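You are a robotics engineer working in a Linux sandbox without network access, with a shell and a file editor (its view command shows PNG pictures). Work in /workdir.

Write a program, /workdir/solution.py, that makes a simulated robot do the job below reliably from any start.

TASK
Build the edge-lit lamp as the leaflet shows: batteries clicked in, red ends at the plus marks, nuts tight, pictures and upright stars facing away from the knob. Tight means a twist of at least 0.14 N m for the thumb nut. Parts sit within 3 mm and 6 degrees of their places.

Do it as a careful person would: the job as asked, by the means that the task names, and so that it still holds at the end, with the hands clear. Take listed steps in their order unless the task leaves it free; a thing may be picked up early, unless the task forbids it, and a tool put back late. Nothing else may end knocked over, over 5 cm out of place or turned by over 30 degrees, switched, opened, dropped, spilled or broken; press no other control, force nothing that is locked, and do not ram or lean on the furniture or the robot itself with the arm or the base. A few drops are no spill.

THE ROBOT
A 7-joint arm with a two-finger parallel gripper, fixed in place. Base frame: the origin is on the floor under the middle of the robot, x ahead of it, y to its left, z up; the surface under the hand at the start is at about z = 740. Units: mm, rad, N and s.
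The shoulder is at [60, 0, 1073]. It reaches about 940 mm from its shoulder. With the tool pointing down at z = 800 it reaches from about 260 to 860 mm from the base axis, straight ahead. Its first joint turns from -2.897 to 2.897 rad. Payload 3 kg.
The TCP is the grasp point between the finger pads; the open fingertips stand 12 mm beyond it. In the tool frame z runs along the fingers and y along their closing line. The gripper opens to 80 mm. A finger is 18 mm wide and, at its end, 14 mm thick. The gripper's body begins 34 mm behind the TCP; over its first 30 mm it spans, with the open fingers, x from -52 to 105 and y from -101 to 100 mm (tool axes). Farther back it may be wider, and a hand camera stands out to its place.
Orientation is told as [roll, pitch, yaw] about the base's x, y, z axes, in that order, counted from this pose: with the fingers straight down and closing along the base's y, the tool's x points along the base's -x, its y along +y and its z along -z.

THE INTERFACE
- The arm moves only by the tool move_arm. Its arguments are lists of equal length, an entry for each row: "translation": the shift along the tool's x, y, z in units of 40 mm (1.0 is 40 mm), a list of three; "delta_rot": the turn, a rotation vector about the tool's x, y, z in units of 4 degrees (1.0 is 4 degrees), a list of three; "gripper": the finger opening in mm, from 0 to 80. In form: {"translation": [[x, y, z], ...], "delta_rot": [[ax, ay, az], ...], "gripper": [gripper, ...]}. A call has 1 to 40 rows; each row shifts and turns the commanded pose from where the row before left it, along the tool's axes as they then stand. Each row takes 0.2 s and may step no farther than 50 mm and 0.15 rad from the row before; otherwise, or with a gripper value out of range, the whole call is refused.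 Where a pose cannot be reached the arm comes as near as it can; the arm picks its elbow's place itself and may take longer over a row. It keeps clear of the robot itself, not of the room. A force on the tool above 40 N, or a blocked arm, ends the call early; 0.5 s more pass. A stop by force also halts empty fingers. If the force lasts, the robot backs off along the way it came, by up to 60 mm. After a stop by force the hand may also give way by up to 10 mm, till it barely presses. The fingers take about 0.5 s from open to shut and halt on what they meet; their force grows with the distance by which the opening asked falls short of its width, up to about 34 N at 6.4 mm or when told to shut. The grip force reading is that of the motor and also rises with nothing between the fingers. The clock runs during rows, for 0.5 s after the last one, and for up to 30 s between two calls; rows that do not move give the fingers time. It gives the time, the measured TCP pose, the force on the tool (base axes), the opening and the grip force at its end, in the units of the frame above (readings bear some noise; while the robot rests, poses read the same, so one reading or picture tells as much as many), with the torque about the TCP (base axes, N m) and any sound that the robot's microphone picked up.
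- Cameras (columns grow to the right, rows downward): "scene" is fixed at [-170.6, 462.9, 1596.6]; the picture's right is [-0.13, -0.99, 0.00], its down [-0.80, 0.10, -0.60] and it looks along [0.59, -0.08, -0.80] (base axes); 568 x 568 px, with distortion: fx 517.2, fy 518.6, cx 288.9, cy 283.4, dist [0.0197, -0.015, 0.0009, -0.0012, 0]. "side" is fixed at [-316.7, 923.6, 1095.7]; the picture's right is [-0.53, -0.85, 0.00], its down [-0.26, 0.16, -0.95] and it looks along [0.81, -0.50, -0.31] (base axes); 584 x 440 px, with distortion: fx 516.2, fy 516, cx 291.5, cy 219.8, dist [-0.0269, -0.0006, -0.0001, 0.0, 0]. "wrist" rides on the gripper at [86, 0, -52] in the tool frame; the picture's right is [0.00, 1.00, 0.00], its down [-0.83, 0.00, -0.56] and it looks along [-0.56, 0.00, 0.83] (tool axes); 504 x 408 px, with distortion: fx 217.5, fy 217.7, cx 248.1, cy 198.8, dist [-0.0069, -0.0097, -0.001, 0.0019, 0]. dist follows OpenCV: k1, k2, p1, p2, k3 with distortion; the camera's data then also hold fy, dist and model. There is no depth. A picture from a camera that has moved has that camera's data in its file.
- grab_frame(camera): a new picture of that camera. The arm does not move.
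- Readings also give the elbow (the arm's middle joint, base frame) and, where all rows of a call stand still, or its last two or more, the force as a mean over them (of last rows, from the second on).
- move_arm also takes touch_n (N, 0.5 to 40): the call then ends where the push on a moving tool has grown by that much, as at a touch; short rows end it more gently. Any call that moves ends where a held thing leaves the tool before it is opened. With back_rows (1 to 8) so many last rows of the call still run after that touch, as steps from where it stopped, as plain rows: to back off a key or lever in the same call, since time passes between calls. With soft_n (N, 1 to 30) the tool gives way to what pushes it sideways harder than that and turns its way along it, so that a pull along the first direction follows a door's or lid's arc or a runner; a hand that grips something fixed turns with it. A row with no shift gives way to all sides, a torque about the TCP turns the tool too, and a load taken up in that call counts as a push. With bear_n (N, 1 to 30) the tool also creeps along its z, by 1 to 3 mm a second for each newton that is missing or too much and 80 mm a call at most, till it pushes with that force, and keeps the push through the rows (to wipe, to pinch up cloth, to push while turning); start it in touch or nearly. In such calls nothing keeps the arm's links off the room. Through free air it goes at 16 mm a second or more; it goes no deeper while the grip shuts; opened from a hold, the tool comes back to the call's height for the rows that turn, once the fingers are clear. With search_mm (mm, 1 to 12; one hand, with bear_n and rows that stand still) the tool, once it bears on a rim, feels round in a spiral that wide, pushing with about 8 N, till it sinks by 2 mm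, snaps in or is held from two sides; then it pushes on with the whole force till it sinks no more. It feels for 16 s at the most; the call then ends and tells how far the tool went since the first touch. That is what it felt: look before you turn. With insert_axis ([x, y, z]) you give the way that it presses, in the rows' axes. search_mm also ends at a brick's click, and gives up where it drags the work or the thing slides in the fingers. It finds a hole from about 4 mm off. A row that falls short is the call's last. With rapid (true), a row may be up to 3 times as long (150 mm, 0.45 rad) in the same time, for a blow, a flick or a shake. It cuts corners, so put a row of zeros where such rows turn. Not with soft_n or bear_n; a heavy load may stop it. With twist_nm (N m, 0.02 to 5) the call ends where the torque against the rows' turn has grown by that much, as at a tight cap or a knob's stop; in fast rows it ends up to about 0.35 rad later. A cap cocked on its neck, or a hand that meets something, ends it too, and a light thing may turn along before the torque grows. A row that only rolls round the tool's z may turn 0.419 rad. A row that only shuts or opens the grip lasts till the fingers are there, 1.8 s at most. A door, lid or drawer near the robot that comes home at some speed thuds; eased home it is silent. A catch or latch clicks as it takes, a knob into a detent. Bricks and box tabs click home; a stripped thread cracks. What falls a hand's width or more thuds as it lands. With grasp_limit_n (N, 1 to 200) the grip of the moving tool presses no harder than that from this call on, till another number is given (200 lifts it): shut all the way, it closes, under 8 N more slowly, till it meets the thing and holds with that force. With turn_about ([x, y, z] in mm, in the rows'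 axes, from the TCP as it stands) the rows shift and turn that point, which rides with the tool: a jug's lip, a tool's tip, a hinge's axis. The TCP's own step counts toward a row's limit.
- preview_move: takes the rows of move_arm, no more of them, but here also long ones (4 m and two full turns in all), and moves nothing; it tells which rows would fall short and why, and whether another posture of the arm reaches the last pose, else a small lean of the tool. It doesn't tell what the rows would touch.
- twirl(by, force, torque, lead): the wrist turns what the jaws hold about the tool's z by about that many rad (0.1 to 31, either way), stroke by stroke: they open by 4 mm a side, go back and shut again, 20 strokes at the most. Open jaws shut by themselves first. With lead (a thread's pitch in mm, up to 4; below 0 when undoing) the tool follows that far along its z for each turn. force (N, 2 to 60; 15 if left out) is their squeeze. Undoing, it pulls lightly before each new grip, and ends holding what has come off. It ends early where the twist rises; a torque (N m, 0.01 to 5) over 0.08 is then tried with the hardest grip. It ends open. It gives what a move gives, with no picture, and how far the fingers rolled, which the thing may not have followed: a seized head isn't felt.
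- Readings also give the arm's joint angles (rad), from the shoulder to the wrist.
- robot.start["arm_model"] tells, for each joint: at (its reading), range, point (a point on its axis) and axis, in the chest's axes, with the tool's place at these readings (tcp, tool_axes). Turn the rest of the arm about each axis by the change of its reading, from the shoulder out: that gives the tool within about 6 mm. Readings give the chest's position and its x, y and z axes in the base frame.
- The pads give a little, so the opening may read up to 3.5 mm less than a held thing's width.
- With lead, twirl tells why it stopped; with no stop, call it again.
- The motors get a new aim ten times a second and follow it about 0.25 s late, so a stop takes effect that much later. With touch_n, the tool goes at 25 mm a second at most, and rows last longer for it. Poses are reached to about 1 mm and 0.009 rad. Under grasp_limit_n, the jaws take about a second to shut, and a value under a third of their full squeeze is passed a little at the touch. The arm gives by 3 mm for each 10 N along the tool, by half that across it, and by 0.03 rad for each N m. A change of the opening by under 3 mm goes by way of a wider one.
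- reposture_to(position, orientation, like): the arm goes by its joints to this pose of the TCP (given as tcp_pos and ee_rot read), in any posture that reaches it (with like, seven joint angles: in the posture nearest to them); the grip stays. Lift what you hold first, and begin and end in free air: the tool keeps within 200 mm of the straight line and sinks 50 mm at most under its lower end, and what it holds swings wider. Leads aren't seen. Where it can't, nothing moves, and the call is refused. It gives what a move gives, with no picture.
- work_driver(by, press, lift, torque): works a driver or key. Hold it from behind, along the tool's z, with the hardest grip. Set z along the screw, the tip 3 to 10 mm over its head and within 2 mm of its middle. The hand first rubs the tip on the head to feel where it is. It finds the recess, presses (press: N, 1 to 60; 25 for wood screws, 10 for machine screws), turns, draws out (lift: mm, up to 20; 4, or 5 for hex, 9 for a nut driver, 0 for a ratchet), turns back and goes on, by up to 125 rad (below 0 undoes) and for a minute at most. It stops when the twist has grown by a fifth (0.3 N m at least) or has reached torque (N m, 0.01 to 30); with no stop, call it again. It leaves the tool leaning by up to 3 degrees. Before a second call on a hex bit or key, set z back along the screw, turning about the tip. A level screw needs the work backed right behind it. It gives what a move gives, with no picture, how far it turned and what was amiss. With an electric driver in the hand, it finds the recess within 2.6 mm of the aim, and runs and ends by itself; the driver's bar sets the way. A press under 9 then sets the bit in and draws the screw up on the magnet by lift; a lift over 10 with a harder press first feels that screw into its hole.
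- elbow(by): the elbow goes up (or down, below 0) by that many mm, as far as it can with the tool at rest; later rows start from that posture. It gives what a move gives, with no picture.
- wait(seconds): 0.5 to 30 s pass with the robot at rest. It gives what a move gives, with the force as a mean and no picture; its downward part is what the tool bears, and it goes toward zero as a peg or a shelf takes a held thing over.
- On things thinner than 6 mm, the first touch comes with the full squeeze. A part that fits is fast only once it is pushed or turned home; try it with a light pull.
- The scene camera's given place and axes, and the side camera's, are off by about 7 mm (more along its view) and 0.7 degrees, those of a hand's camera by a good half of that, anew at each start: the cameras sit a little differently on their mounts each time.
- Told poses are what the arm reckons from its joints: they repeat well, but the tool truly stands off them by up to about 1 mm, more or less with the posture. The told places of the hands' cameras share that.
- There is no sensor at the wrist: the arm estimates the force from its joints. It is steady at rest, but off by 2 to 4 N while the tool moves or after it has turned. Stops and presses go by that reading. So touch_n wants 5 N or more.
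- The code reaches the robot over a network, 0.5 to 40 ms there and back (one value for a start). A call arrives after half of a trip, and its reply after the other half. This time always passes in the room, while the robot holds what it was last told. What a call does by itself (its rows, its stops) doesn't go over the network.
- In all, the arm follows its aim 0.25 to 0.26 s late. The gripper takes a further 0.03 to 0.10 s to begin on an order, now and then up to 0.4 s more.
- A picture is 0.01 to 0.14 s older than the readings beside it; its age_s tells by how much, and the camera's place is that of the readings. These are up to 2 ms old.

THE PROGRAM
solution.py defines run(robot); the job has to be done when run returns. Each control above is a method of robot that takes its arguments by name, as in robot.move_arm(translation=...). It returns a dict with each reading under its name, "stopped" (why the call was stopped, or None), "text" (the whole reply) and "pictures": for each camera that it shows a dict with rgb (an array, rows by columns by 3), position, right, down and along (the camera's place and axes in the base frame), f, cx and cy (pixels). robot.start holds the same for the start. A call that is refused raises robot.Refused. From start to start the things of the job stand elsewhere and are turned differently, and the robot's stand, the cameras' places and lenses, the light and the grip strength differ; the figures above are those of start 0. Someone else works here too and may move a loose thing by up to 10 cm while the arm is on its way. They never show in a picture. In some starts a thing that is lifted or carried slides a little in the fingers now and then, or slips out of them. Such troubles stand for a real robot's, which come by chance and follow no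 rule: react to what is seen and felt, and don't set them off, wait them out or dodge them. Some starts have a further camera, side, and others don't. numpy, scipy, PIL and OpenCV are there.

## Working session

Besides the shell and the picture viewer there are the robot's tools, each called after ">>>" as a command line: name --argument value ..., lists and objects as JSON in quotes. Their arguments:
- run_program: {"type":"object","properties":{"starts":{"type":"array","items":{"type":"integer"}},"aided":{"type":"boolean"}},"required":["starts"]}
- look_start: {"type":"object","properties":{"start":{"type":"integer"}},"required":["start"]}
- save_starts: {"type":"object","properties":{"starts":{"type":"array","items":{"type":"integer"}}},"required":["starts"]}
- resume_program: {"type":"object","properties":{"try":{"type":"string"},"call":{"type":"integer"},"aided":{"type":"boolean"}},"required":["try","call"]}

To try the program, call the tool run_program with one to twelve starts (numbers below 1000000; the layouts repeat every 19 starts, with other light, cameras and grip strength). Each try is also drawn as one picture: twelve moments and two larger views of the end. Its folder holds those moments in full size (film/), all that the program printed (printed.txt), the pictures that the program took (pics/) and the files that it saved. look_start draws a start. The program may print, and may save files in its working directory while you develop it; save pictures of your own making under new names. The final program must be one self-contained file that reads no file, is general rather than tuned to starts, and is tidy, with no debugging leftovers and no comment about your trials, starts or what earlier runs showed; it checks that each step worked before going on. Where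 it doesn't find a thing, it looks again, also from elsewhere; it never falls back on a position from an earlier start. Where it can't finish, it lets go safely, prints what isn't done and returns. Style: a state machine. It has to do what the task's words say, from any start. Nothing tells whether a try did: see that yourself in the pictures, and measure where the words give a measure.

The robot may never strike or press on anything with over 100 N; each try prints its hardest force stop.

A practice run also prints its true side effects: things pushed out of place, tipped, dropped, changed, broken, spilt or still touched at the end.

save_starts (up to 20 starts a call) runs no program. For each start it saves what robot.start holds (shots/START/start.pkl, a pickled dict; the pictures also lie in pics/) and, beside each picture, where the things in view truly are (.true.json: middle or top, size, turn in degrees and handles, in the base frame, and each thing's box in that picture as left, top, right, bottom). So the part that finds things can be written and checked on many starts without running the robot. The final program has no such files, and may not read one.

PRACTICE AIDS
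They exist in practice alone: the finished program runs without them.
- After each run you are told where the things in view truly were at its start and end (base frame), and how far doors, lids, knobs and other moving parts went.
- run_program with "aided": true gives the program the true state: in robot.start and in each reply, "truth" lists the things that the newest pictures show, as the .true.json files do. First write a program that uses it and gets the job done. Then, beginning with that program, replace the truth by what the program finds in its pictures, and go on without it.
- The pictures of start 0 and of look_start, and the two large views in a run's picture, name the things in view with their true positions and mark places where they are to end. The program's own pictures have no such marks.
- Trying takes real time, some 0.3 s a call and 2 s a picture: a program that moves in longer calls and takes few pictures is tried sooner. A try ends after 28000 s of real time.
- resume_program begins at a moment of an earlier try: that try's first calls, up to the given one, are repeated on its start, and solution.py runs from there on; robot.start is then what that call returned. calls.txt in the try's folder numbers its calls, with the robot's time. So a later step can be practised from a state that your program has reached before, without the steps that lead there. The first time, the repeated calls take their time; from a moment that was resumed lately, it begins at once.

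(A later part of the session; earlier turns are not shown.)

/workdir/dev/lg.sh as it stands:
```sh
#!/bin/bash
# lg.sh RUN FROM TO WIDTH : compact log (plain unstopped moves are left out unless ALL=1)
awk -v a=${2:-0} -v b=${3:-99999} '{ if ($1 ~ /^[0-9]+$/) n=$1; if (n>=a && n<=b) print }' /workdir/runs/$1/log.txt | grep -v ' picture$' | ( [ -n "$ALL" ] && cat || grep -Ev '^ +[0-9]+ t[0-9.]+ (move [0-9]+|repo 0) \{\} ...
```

```bash
cd /workdir; dev/lg.sh 011_start9 26 | grep -v '^found' | grep -v GRIP | grep -v state | grep -v '^\(t:\|tcp\|ee_\|joint\|elbow\|chest\|contact\|wrist_\|finger\|grasp\)' | sed 's/ {touch_n:8.0}//; s/\] \[[-0-9.,]*\] F/] F/' | cut -c1-330 | tr '\n' ';' | sed 's/STEP/\nSTEP/g'
```

```text
 part [ 0.5 0.1 -1.1 -1.2 -1. -5.5] 0.99; 31 t46.1 move 6 [100.7,551.8,758.4] F[-0.6,0.7,-0.8] g27.9/0.0 ; lamp [-0.3 0.1 0.3 0. 0.1 0.9] 0.99; held [ 0.1 0.3 -0.8 -0.5 -4.5 -0.9] 0.79; entered [-0.8 0. 0.8 -3.6 0.5 2.3]; 40 t67.4 move 3 [542.5,477.5,769.3] F[-2.1,-2.1,4.2] g13.3/29.8 ; short -0.5; lamp [ 0.5 -0.2 -0. -0.1 -0.1 -0.2] 0.98; SEATED pink bar [ 0.1 0.1 1.1 -7.7 2.8 -0.5] 0.78;
STEP 1 blue bar cost 1.85 open 28 grip [ 0. 0. 20.] [ 0. 0. -1.] -1.0; part [-0.2 0.3 -0.5 0.1 -1.3 -0.5] 0.98; 51 t83.0 move 6 [176.2,596.5,759.5] F[0.7,0.2,1.1] g28.2/0.0 ; lamp [-0.2 -0. 0.4 -0.1 -0.6 -0.7] 0.97; held [-0.4 0.3 -0.4 -0.6 2.1 4.1] 0.94; entered [-1.1 0.3 0.1 -1.7 2.1 -0.7]; 60 t103.9 move 3 [560.6,498.5,770.4] F[-0.6,-1.0,0.6] g13.3/29.6 stopped in row 3:TOUCH; short -0.2; lamp [ 0.3 -1.9 -0. 0. -0.1 0.8] 0.99; SEATED blue bar [ 0. -0. 1.1 -7.9 1.1 0. ] 0.84;
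STEP 2 green bar cost 1.85 open 28 grip [ 0. 0. 20.] [ 0. 0. -1.] -1.0; part [ 0.7 0.6 -0.6 -2.8 -2. -1.1] 0.99; 71 t117.7 move 6 [296.1,556.7,759.0] F[0.5,0.3,0.7] g28.2/0.0 ; lamp [-0.2 0.1 0.3 0.4 -0.2 0.7] 0.9; held [ 0.1 0.3 -0.3 -0.5 -5.1 -0.1] 0.98; entered [ 1.6 2.4 -7.9 -19.6 -1.1 3.6]; 80 t139.4 move 3 [522.1,457.4,780.6] F[-0.7,0.4,2.9] g13.3/30.1 stopped in row 3:TOUCH; short 10.2; lamp [ 0.1 -0. 0.1 -0.1 -0.1 -0.3] 0.93; SEATED green bar [-0. -0.2 -0.9 0.5 3.9 -0.5] 0.0;
STEP 3 battery cost 1.8 open 28 grip [0. 0. 4.7] [ 0. 0. -1.] -1.0; part [-0.8 0.6 0.3 -0. -0.8 -2.2] 0.9; 91 t156.0 move 6 [497.7,242.4,752.4] F[1.8,-0.8,0.3] g28.2/0.0 ; lamp [-0.3 -0.2 0.2 -0.2 -0.3 -0.2] 0.91; held [ 0. 0.1 -0.1 -0.2 -2.2 0.5] 1.0; 99 t167.0 move 9 [536.2,558.9,769.2] F[-1.1,-0.4,-2.9] g12.6/29.6 stopped in row 9:TOUCH; short 2.5; lamp [ 0.5 0.1 -0.1 -0. -0. 0.8] 0.92; SEATED battery [-0.3 -0.1 2.7 -0.2 11.4 -0.4] 0.95;NOPLAN battery;NOPLAN battery;
STEP 6 long panel cost 1.01 open 18 grip [56.62 0. 33.47] [-0.3 0. -0.96] 0.96; rack [-0.9 0.1 0.1 -5.4 0.3 -4.5] 0.87; 110 t188.2 move 6 [732.6,209.0,779.3] F[-0.8,0.0,1.4] g18.0/0.0 ; lamp [-0.6 -0.3 0.1 0.1 -0.8 -0.5] 0.88; held [-0. 0.2 -0.1 1.4 -4.5 1.5] 0.95; entered [ 0.7 -0. 1.8 2.2 -1.5 -2.2]; 119 t211.5 move 19 [642.1,506.4,784.5] F[-0.2,-0.7,1.3] g3.4/30.4 stopped in row 19:TOUCH; short 0.3; lamp [ 0.7 0.4 0. -0.1 -0.1 1.7] 0.91; SEATED long panel [-0. 0.1 0.2 -3. 0.2 -0. ] 0.99;
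STEP 7 left panel cost 0.0 open 18 grip [ 0. 0. 33.] [ 0. 0. -1.] -1.0; rack [0.3 0.3 0.2 0.4 0.1 1.7] 0.9; 129 t224.8 move 6 [632.7,178.5,779.0] F[-0.8,-0.8,1.0] g18.4/0.0 ; lamp [-0.3 -0.3 0.6 0.4 -0.7 -0.5] 0.86; held [-0.7 0.1 -0.1 0.1 -2.3 1.6] 0.97; entered [-0.3 0.3 0.6 3.1 -2.3 2.1]; 138 t249.1 move 19 [471.3,551.0,786.1] F[-0.2,-1.0,-0.4] g3.1/30.0 stopped in row 19:TOUCH; short 2.3; lamp [ 0.3 0.4 -0.1 -0.1 -0.1 0.4] 0.88; SEATED left panel [ 0. 0.2 -0.7 -5.3 9.1 1.7] 0.97;
STEP 8 right panel cost 0.47 open 18 grip [-37.88 0. 33. ] [ 0. 0. -1.] -1.0; rack [ 0.4 -0.2 0.2 1. -0.6 -0.2] 0.85; 148 t261.1 move 6 [632.8,236.6,778.4] F[-0.1,-0.5,0.6] g18.4/0.1 ; lamp [-0.5 -0. 0.1 0.4 -0.4 -0.3] 0.77; held [ 0.1 0.2 -0.2 3. -0.7 1.9] 0.94; entered [-1.4 -0.1 2. -4. 3.3 1.7]; 157 t285.7 move 19 [602.4,390.6,783.5] F[-0.3,-1.7,0.1] g3.4/30.1 stopped in row 19:TOUCH; short 0.3; lamp [ 0.5 0.1 -0. -0. -0. 2.5] 0.87; SEATED right panel [ 0.1 0.1 -0.4 1.7 -6.2 -0.7] 0.98;
STEP 9 star panel cost 1.48 open 18 grip [75.5 0. 33.47] [-0.3 0. -0.96] 0.96; rack [-0.7 -0.3 -0. 0.6 0.2 0.5] 0.85; 167 t299.8 move 6 [774.9,230.1,779.6] F[0.8,-1.1,-1.0] g18.4/0.1 ; lamp [-0.3 -0.2 0.1 0.1 -0. -1.6] 0.73; held [-0.2 0.1 -0.3 2.2 -5.4 -2.5] 0.48; entered [ 0.8 -0.2 1.6 1.3 2.6 0.9]; 176 t324.7 move 19 [556.1,377.1,784.6] F[1.3,-1.4,1.0] g3.4/30.4 stopped in row 19:TOUCH; short 0.3; lamp [ 0.1 0.2 0.1 0. -0. -0.6] 0.83; SEATED star panel [ 0.1 0.4 -1.1 9.6 -13.9 -0.9] 0.89;
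STEP 10 deck cost 0.7 open 42 grip [ 0. 52. 21.53] [ 0. 0.34 -0.94] 0.0; part [-0.7 0.2 -0.6 -3.8 -0.6 1.6] 0.92; 187 t340.9 move 6 [395.1,753.3,781.7] F[0.1,0.4,0.3] g42.2/0.0 ; lamp [ 0.1 -0.7 0.1 0. -0. 0.2] 1.0; held [ 0.1 0.1 0. -3.5 -1.5 -4.7] 0.97; entered [-0.1 0.6 0.1 -0.8 2.5 1.5]; 196 t361.3 move 8 [583.5,524.4,806.6] F[-0.8,-1.3,4.2] g27.2/30.2 ; short 0.3; lamp [ 0.6 0.9 0.3 0.8 -0.6 -1.8] 1.0; SEATED deck [-0.1 -0. 0.3 2.4 -2.2 -0.2] 1.0;
STEP 11 nut cost 0.0 open 35 grip [ 0. 0. 15.] [ 0. 0. -1.] -1.0; part [ -0.8 -0.1 0.5 -0.1 -0. -19.9] 1.0; 207 t378.2 move 6 [207.8,455.3,755.3] F[0.4,-0.4,1.3] g35.0/0.0 ; lamp [-0.3 -0. 0.5 -0.2 -0.3 -1.3] 1.0; held [-0.1 0. 0. -0.1 0.2 0. ] 0.69; 215 t388.5 move 9 [523.3,610.5,813.0] F[-1.0,-0.4,0.0] g20.1/29.7 stopped in row 6:TOUCH; short 8.6; 217 t455.8 twir 0 {by:31,force:15,torque:0.22,lead:1.0} [521.1,611.0,812.3] F[0.4,-0.3,-1.2] g33.0/0.0 fingers rolled:19.024 | strokes:7; twirled [ 1.4 -1.2 -7.9 -9.2 11.4 188.4];.33];strokes:7; lamp [-0.3 -0.2 0.1 0.9 -0.5 0.7] 1.0; SEATED nut [ -0.4 -0.2 3. 0.5 -19.6 -0. ] 0.65;
STEP 12 nut cost 0.0 open 35 grip [ 0. 0. 15.] [ 0. 0. -1.] -0.87; part [ -0.5 -0.1 0.4 -0. -0. -17.7] 1.0; 227 t469.6 move 6 [424.8,369.2,755.1] F[0.9,-0.1,0.9] g35.0/0.1 ; lamp [-0.6 0.2 0.3 0.4 -0.7 0.1] 0.95; held [ 0.2 0.1 -0.2 -0.2 -0.6 -0. ] 1.0; 235 t479.9 move 9 [677.6,477.4,812.4] F[-1.3,-0.3,0.2] g20.1/30.0 stopped in row 6:TOUCH; short 8.1; 237 t548.6 twir 0 {by:31,force:15,torque:0.22,lead:1.0} [677.4,476.4,810.8] F[0.1,-2.2,1.3] g32.3/0.1 fingers rolled:19.897 | strokes:7; twirled [ 0.3 -0.7 -6.5 -13.4 -5.5 1062.8];,1.37];strokes:7; lamp [ 1.1 -0.2 0.2 0.8 -0.4 -1.2] 1.0; SEATED nut [-0. 0.1 3.1 -0.4 -3.1 0. ] 0.79;
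STEP 13 nut cost 0.0 open 35 grip [ 0. 0. 15.] [ 0. 0. -1.] -1.0; part [-1.1 0.4 0.4 -0.3 0. 15.9] 1.0; 247 t562.4 move 6 [309.9,410.0,754.7] F[0.1,0.7,1.9] g35.4/0.1 ; lamp [ 0.1 0.1 0.2 -0.3 -0.5 -2.2] 1.0; held [ 0.5 0.1 0.2 -0.1 0.5 0. ] 0.67; 255 t573.0 move 9 [576.2,358.0,809.6] F[-1.2,-0.2,0.8] g20.1/29.6 stopped in row 7:TOUCH; short 5.3; 257 t640.9 twir 0 {by:31,force:15,torque:0.22,lead:1.0} [576.0,357.5,808.4] F[0.6,0.6,0.7] g32.0/0.1 fingers rolled:19.722 | strokes:7; twirled [ 0.4 -0.5 -4.1 -3.1 2.5 887.9];5];strokes:7; lamp [ 0.4 -0.3 0.2 0.8 -0.5 2.7] 1.0; SEATED nut [ 0. -0.1 0.8 0.6 -0.6 0. ] 0.71;NOPLAN nut;
STEP 15 blue pane cost 0.97 open 18 grip [ 0. 0. 145.] [ 0.68 -0. -0.73] 0.73; rack [ 0.4 1.5 0. 0.9 0.1 -4.6] 0.75; 267 t656.1 move 6 [804.6,380.0,891.1] F[-0.6,-1.3,1.4] g18.0/0.1 ; lamp [-0.3 0.3 0.2 0. 0.3 0.8] 0.95; held [0.3 0.1 0. 0.2 0.4 0.4] 0.87; entered [-1.1 -0.8 0.3 -0.1 2.4 -2.5]; 276 t679.4 move 15 [560.2,497.4,908.2] F[0.5,-0.4,5.9] g3.7/30.1 ; short 0.4; lamp [-0.1 -0.3 0.4 0.5 -0.2 -0.8] 1.0; SEATED blue pane [ -0.4 0.3 0.8 -20. -2.5 0.1] 1.0;
STEP 16 pink pane cost 5.27 open 18 grip [-51.18 0. 60.41] [ 0.68 -0. -0.73] 0.73; rack [-0.1 -0.6 0.3 0.2 0.3 0. ] 0.96; 288 t695.6 move 6 [736.9,380.2,806.3] F[0.5,-1.1,1.3] g17.7/0.0 ; lamp [-0. -0. 0.2 -0.2 -0. 1. ] 1.0; held [-0.8 0.1 0. 0.2 -1.2 2. ] 0.64; entered [-0.1 0.2 0.5 3.8 -1.2 1.4]; 297 t719.1 move 15 [504.0,508.4,823.3] F[0.1,-0.3,1.7] g3.7/30.1 stopped in row 15:TOUCH; short 0.0; lamp [ 0.6 0.3 0.3 0.5 -0. 0.9] 1.0; SEATED pink pane [ 0.4 0.6 -1.4 0.3 1.9 1.8] 0.99;
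STEP 17 green pane cost 2.51 open 18 grip [-52.64 0. 75.5 ] [ 0.68 -0. -0.73] 0.73; rack [-0.1 0.1 -0.1 1.5 0.1 0.2] 0.92; 309 t735.5 move 6 [707.0,346.9,821.6] F[-1.1,-0.9,-0.2] g18.4/0.0 ;SETBACK the green pane slipped out of the fingers;
```

```bash
cd /workdir; ALL=1 dev/lg.sh 011_start9 309 313; grep -A12 '^  217 ' runs/011_start9/log.txt | cut -c1-400; cat > dev/sum.sh <<'E'
#!/bin/bash
/workdir/dev/lg.sh "$@" | grep -v '^found' | grep -v GRIP | grep -v '^ state' | grep -v '^\(t:\|tcp\|ee_\|joint\|elbow\|chest\|contact\|wrist_\|finger\|grasp\|strokes\)' | sed 's/ {touch_n:8.0}//; s/\] \[[-0-9.,]*\] F/] F/' | tr '\n' ';' | sed 's/STEP/\nSTEP/g; s/\[ */[/g; s/ *\]/]/g; s/; /;/g'
E
chmod +x dev/sum.sh; dev/sum.sh 011_start11 26 | sed 's/lamp \[[^]]*\] \(0.[89]\|1.0\)[0-9]*;//g; s/part \[[^]]*\] \(0.[89]\|1.0\)[0-9]*;//g;s/held \[[^]]*\] \(0.[89]\|1.0\)[0-9]*;//g; s/[0-9]* t[0-9.]* move 6 [^;]*;//'
```

```text
 309 t735.5 move 6 {touch_n:8.0} [707.0,346.9,821.6] [-0.002,0.745,2.435] F[-1.1,-0.9,-0.2] g18.4/0.0 
 310 t736.6 move 2 GRIP [707.0,346.9,821.7] [-0.002,0.745,2.435] F[-1.4,-0.7,-0.3] g3.4/30.3 
 311 t738.0 move 4 [706.8,346.9,856.5] [-0.002,0.743,2.435] F[-0.2,0.7,1.1] g0.0/22.6 
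SETBACK the green pane slipped out of the fingers
 312 t738.9 move 2 GRIP [706.8,346.9,856.4] [-0.007,0.752,2.431] F[-0.8,0.1,2.2] g11.9/0.0 
 313 t740.0 move 3 [707.0,346.8,886.7] [-0.007,0.752,2.431] F[-0.3,-0.7,1.2] g11.9/0.0 
  217 t455.8 twir 0 {'by': 31, 'force': 15, 'torque': 0.22, 'lead': 1.0} [521.1, 611.0, 812.3] [0.008, 0.012, -0.902] F[0.4, -0.3, -1.2] T[0.04, 0.04, -0.02] g33.0/0.0 fingers rolled: 19.024 | strokes: 7
 twirled [  1.4  -1.2  -7.9  -9.2  11.4 188.4]
.33]
wrist_torque: [0.04, 0.04, -0.02]
finger_gap: 33.0
grasp_force: 0.0
joint angles: [0.991, 1.023, -0.105, 1.155, 0.12, 0.958, 1.772]
elbow: [238.1, 256.9, 1168.0]
chest position: [0.0, -0.1, 1073.2]
chest axes: [[1.0, 0.0, 0.0], [0.0, 1.0, 0.0], [0.0, 0.0, 1.0]]
fingers rolled: 19.024
strokes: 7
  218 t456.9 move 2 {'grasp_limit_n': 200.0} [521.1, 611.0, 812.3] [0.008, 0.012, -0.902] F[0.4, -0.3, -1.0] T[0.07, 0.03, -0.04] g44.9/0.1 
 held [-0. 0.2 -0.6 -1. -4.2 1.4] 0.77;entered [-0.7 0.3 1.1 2. 4.8 -2.6];40 t68.0 move 3 [495.1,471.6,770.2] F[-1.7,0.3,2.5] g13.3/28.0 stopped in row 3:TOUCH;short -0.1;SEATED pink bar [0.2 0.3 2.5 -5.8 9.1 -0.9] 1.0;
STEP 1 blue bar cost 1.85 open 28 grip [0. 0. 20.] [0. 0. -1.] -1.0;entered [-0.7 -0.3 1.1 -2.9 6.6 0.6];60 t104.6 move 3 [515.4,490.6,770.1] F[-3.0,-1.8,4.6] g13.3/28.4 ;short -0.3;SEATED blue bar [-0.1 1. -2.7 -7. 0. -0.3] 1.0;
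STEP 2 green bar cost 1.85 open 28 grip [0. 0. 20.] [0. 0. -1.] -1.0;entered [0.7 -0.1 0.7 3.4 -0.2 0.8];80 t142.5 move 3 [472.0,451.6,771.0] F[0.2,2.6,0.6] g13.3/27.7 stopped in row 3:TOUCH;short 0.2;SEATED green bar [-0.1 0.2 -2.8 8.1 4.9 0.7] 1.0;NOPLAN battery;NOPLAN battery;NOPLAN battery;
STEP 6 long panel cost 1.01 open 18 grip [75.5 0. 33.] [0. 0. -1.] 1.0;rack [-0.7 0.7 0.5 -0.5 -0.5 -1.3] 0.88;entered [-1.1 -0. 1.4 -1.7 -4.8 4.9];100 t199.8 move 19 [511.3,588.4,784.1] F[-1.4,0.4,-0.4] g3.2/27.6 stopped in row 19:TOUCH;short 0.3;SEATED long panel [0. -0.5 -0.8 4.6 4.7 -0.] 0.97;
STEP 7 left panel cost 0.0 open 18 grip [0. 0. 33.] [0. 0. -1.] -1.0;rack [0.2 -0.2 0.2 0.7 -0.1 2.4] 0.9;entered [-0.2 0.2 0.8 -1.3 2.5 -0.2];119 t238.2 move 19 [436.0,556.8,783.9] F[-1.2,-2.5,2.3] g3.4/28.3 stopped in row 19:TOUCH;short 0.2;SEATED left panel [0.3 0.2 0.4 -3.4 5.4 1.] 0.97;
STEP 8 right panel cost 0.47 open 18 grip [-25.25 0. 33.38] [0.15 0. -0.99] -0.99;rack [0.1 0.2 -0.1 1. -0.4 -1.] 0.9;held [-0.1 0.1 -0.2 3.7 3.8 2.9] 0.79;entered [-0.6 0. -0.2 -0.9 -3.2 -1.1];138 t275.9 move 19 [554.6,388.6,784.9] F[0.3,-1.2,5.1] g3.4/28.2 ;short 0.1;SEATED right panel [-0.1 -0.2 -1.3 2.2 5.4 -0.1] 0.95;
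STEP 9 star panel cost 1.34 open 18 grip [75.5 0. 33.47] [-0.3 0. -0.96] 0.96;rack [-0.1 -0.3 -0.1 0.2 0.2 0.2] 0.84;lamp [0.4 0.1 -0. 0. -0.1 -1.8] 0.76;held [-0.2 0.1 -0.1 1.6 -0.9 2.3] 0.52;entered [0.5 0. 0.8 -1.6 -2.9 4.9];158 t315.2 move 19 [498.9,373.2,784.8] F[2.5,1.2,2.2] g3.4/27.7 stopped in row 19:TOUCH;short 0.3;SEATED star panel [-0.1 -0. -0.9 0.3 -4.8 -0.4] 0.76;
STEP 10 deck cost 0.4 open 42 grip [0. 52. 20.65] [0. 0.2 -0.98] 0.0;entered [0.2 0.5 0.7 3.3 2.9 2.9];178 t352.1 move 8 [544.4,515.8,806.3] F[2.1,0.1,0.9] g27.2/28.3 stopped in row 8:TOUCH;short 0.4;SEATED deck [0. -0. 0.4 1.9 1. 0.] 0.96;
STEP 11 nut cost 0.0 open 35 grip [0. 0. 15.] [0. 0. -1.] -1.0;197 t379.5 move 9 [493.6,610.5,812.5] F[-0.7,-2.0,0.9] g19.9/28.3 stopped in row 7:TOUCH;short 7.4;199 t447.1 twir 0 {by:31,force:15,torque:0.22,lead:1.0} [493.8,610.7,811.2] F[1.5,-1.1,-1.5] g32.1/0.0 fingers rolled:19.024 | strokes:7;twirled [0.2 0.3 -6.1 -4.2 11.8 187.5];1.97];SEATED nut [-0.3 -0.2 2.8 0.5 -11.2 0.] 0.5;
STEP 12 nut cost 0.0 open 35 grip [0. 0. 15.] [0. 0. -1.] -1.0;held [0.3 0.1 0. -0.2 0. 0.] 0.78;217 t472.1 move 9 [632.8,456.8,809.4] F[0.0,-1.8,-1.0] g19.9/28.2 stopped in row 6:TOUCH;short 4.7;219 t531.2 twir 0 {by:31,force:15,torque:0.22,lead:1.0} [632.1,457.5,808.5] F[-0.8,-1.9,-0.8] g79.8/0.0 fingers rolled:9.948 | strokes:4;twirled [1.5 -0.2 -3.8 1.8 0.6 526.8];.14];SEATED nut [-0.1 0.2 3.4 -0.4 -1.7 0.] 0.66;
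STEP 13 nut cost 0.0 open 35 grip [0. 0. 15.] [0. 0. -1.] -1.0;237 t555.3 move 9 [516.6,353.0,810.3] F[-0.1,-1.0,0.1] g20.2/28.1 stopped in row 8:TOUCH;short 4.8;239 t623.5 twir 0 {by:31,force:15,torque:0.22,lead:1.0} [516.4,352.6,808.0] F[0.0,-2.0,0.7] g32.5/0.1 fingers rolled:19.722 | strokes:7;twirled [0.1 -0.7 -2.5 -3.9 -4. 885.8];65];SEATED nut [-0.1 -0.4 1.6 0.3 -4.7 -0.] 0.56;
STEP 14 nut cost 0.0 open 35 grip [0. 0. 15.] [0. 0. -1.] -1.0;257 t647.1 move 9 [378.3,506.2,809.7] F[-1.3,0.6,0.5] g19.9/27.8 stopped in row 6:TOUCH;short 4.7;259 t715.0 twir 0 {by:31,force:15,torque:0.22,lead:1.0} [378.4,504.6,807.0] F[-1.6,2.6,0.0] g32.1/0.1 fingers rolled:19.373 | strokes:7;twirled [-1.1 -1.4 -2. 0.8 6. 544.9];1];SEATED nut [0. -0.4 3.7 0.4 0.6 0.] 0.59;
STEP 15 blue pane cost 0.0 open 18 grip [0. 0. 145.] [0. 0. -1.] -1.0;rack [-3.2 4. 0. 0.1 -0. 13.9] 0.04;SETBACK the blue pane is not where it was;
STEP 16 pink pane cost 1.79 open 18 grip [21.72 0. 111.38] [-0.3 0. -0.96] -0.96;rack [-3.9 -1.5 0. 0.1 -0.1 -34.5] 0.08;SETBACK the pink pane is not where it was;
STEP 17 green pane cost 1.86 open 18 grip [-52.64 0. 75.5] [0.81 -0. -0.58] 0.58;rack [-1.3 3.2 -0. -0.1 0.3 17.4] 0.07;SETBACK the green pane is not where it was;
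```

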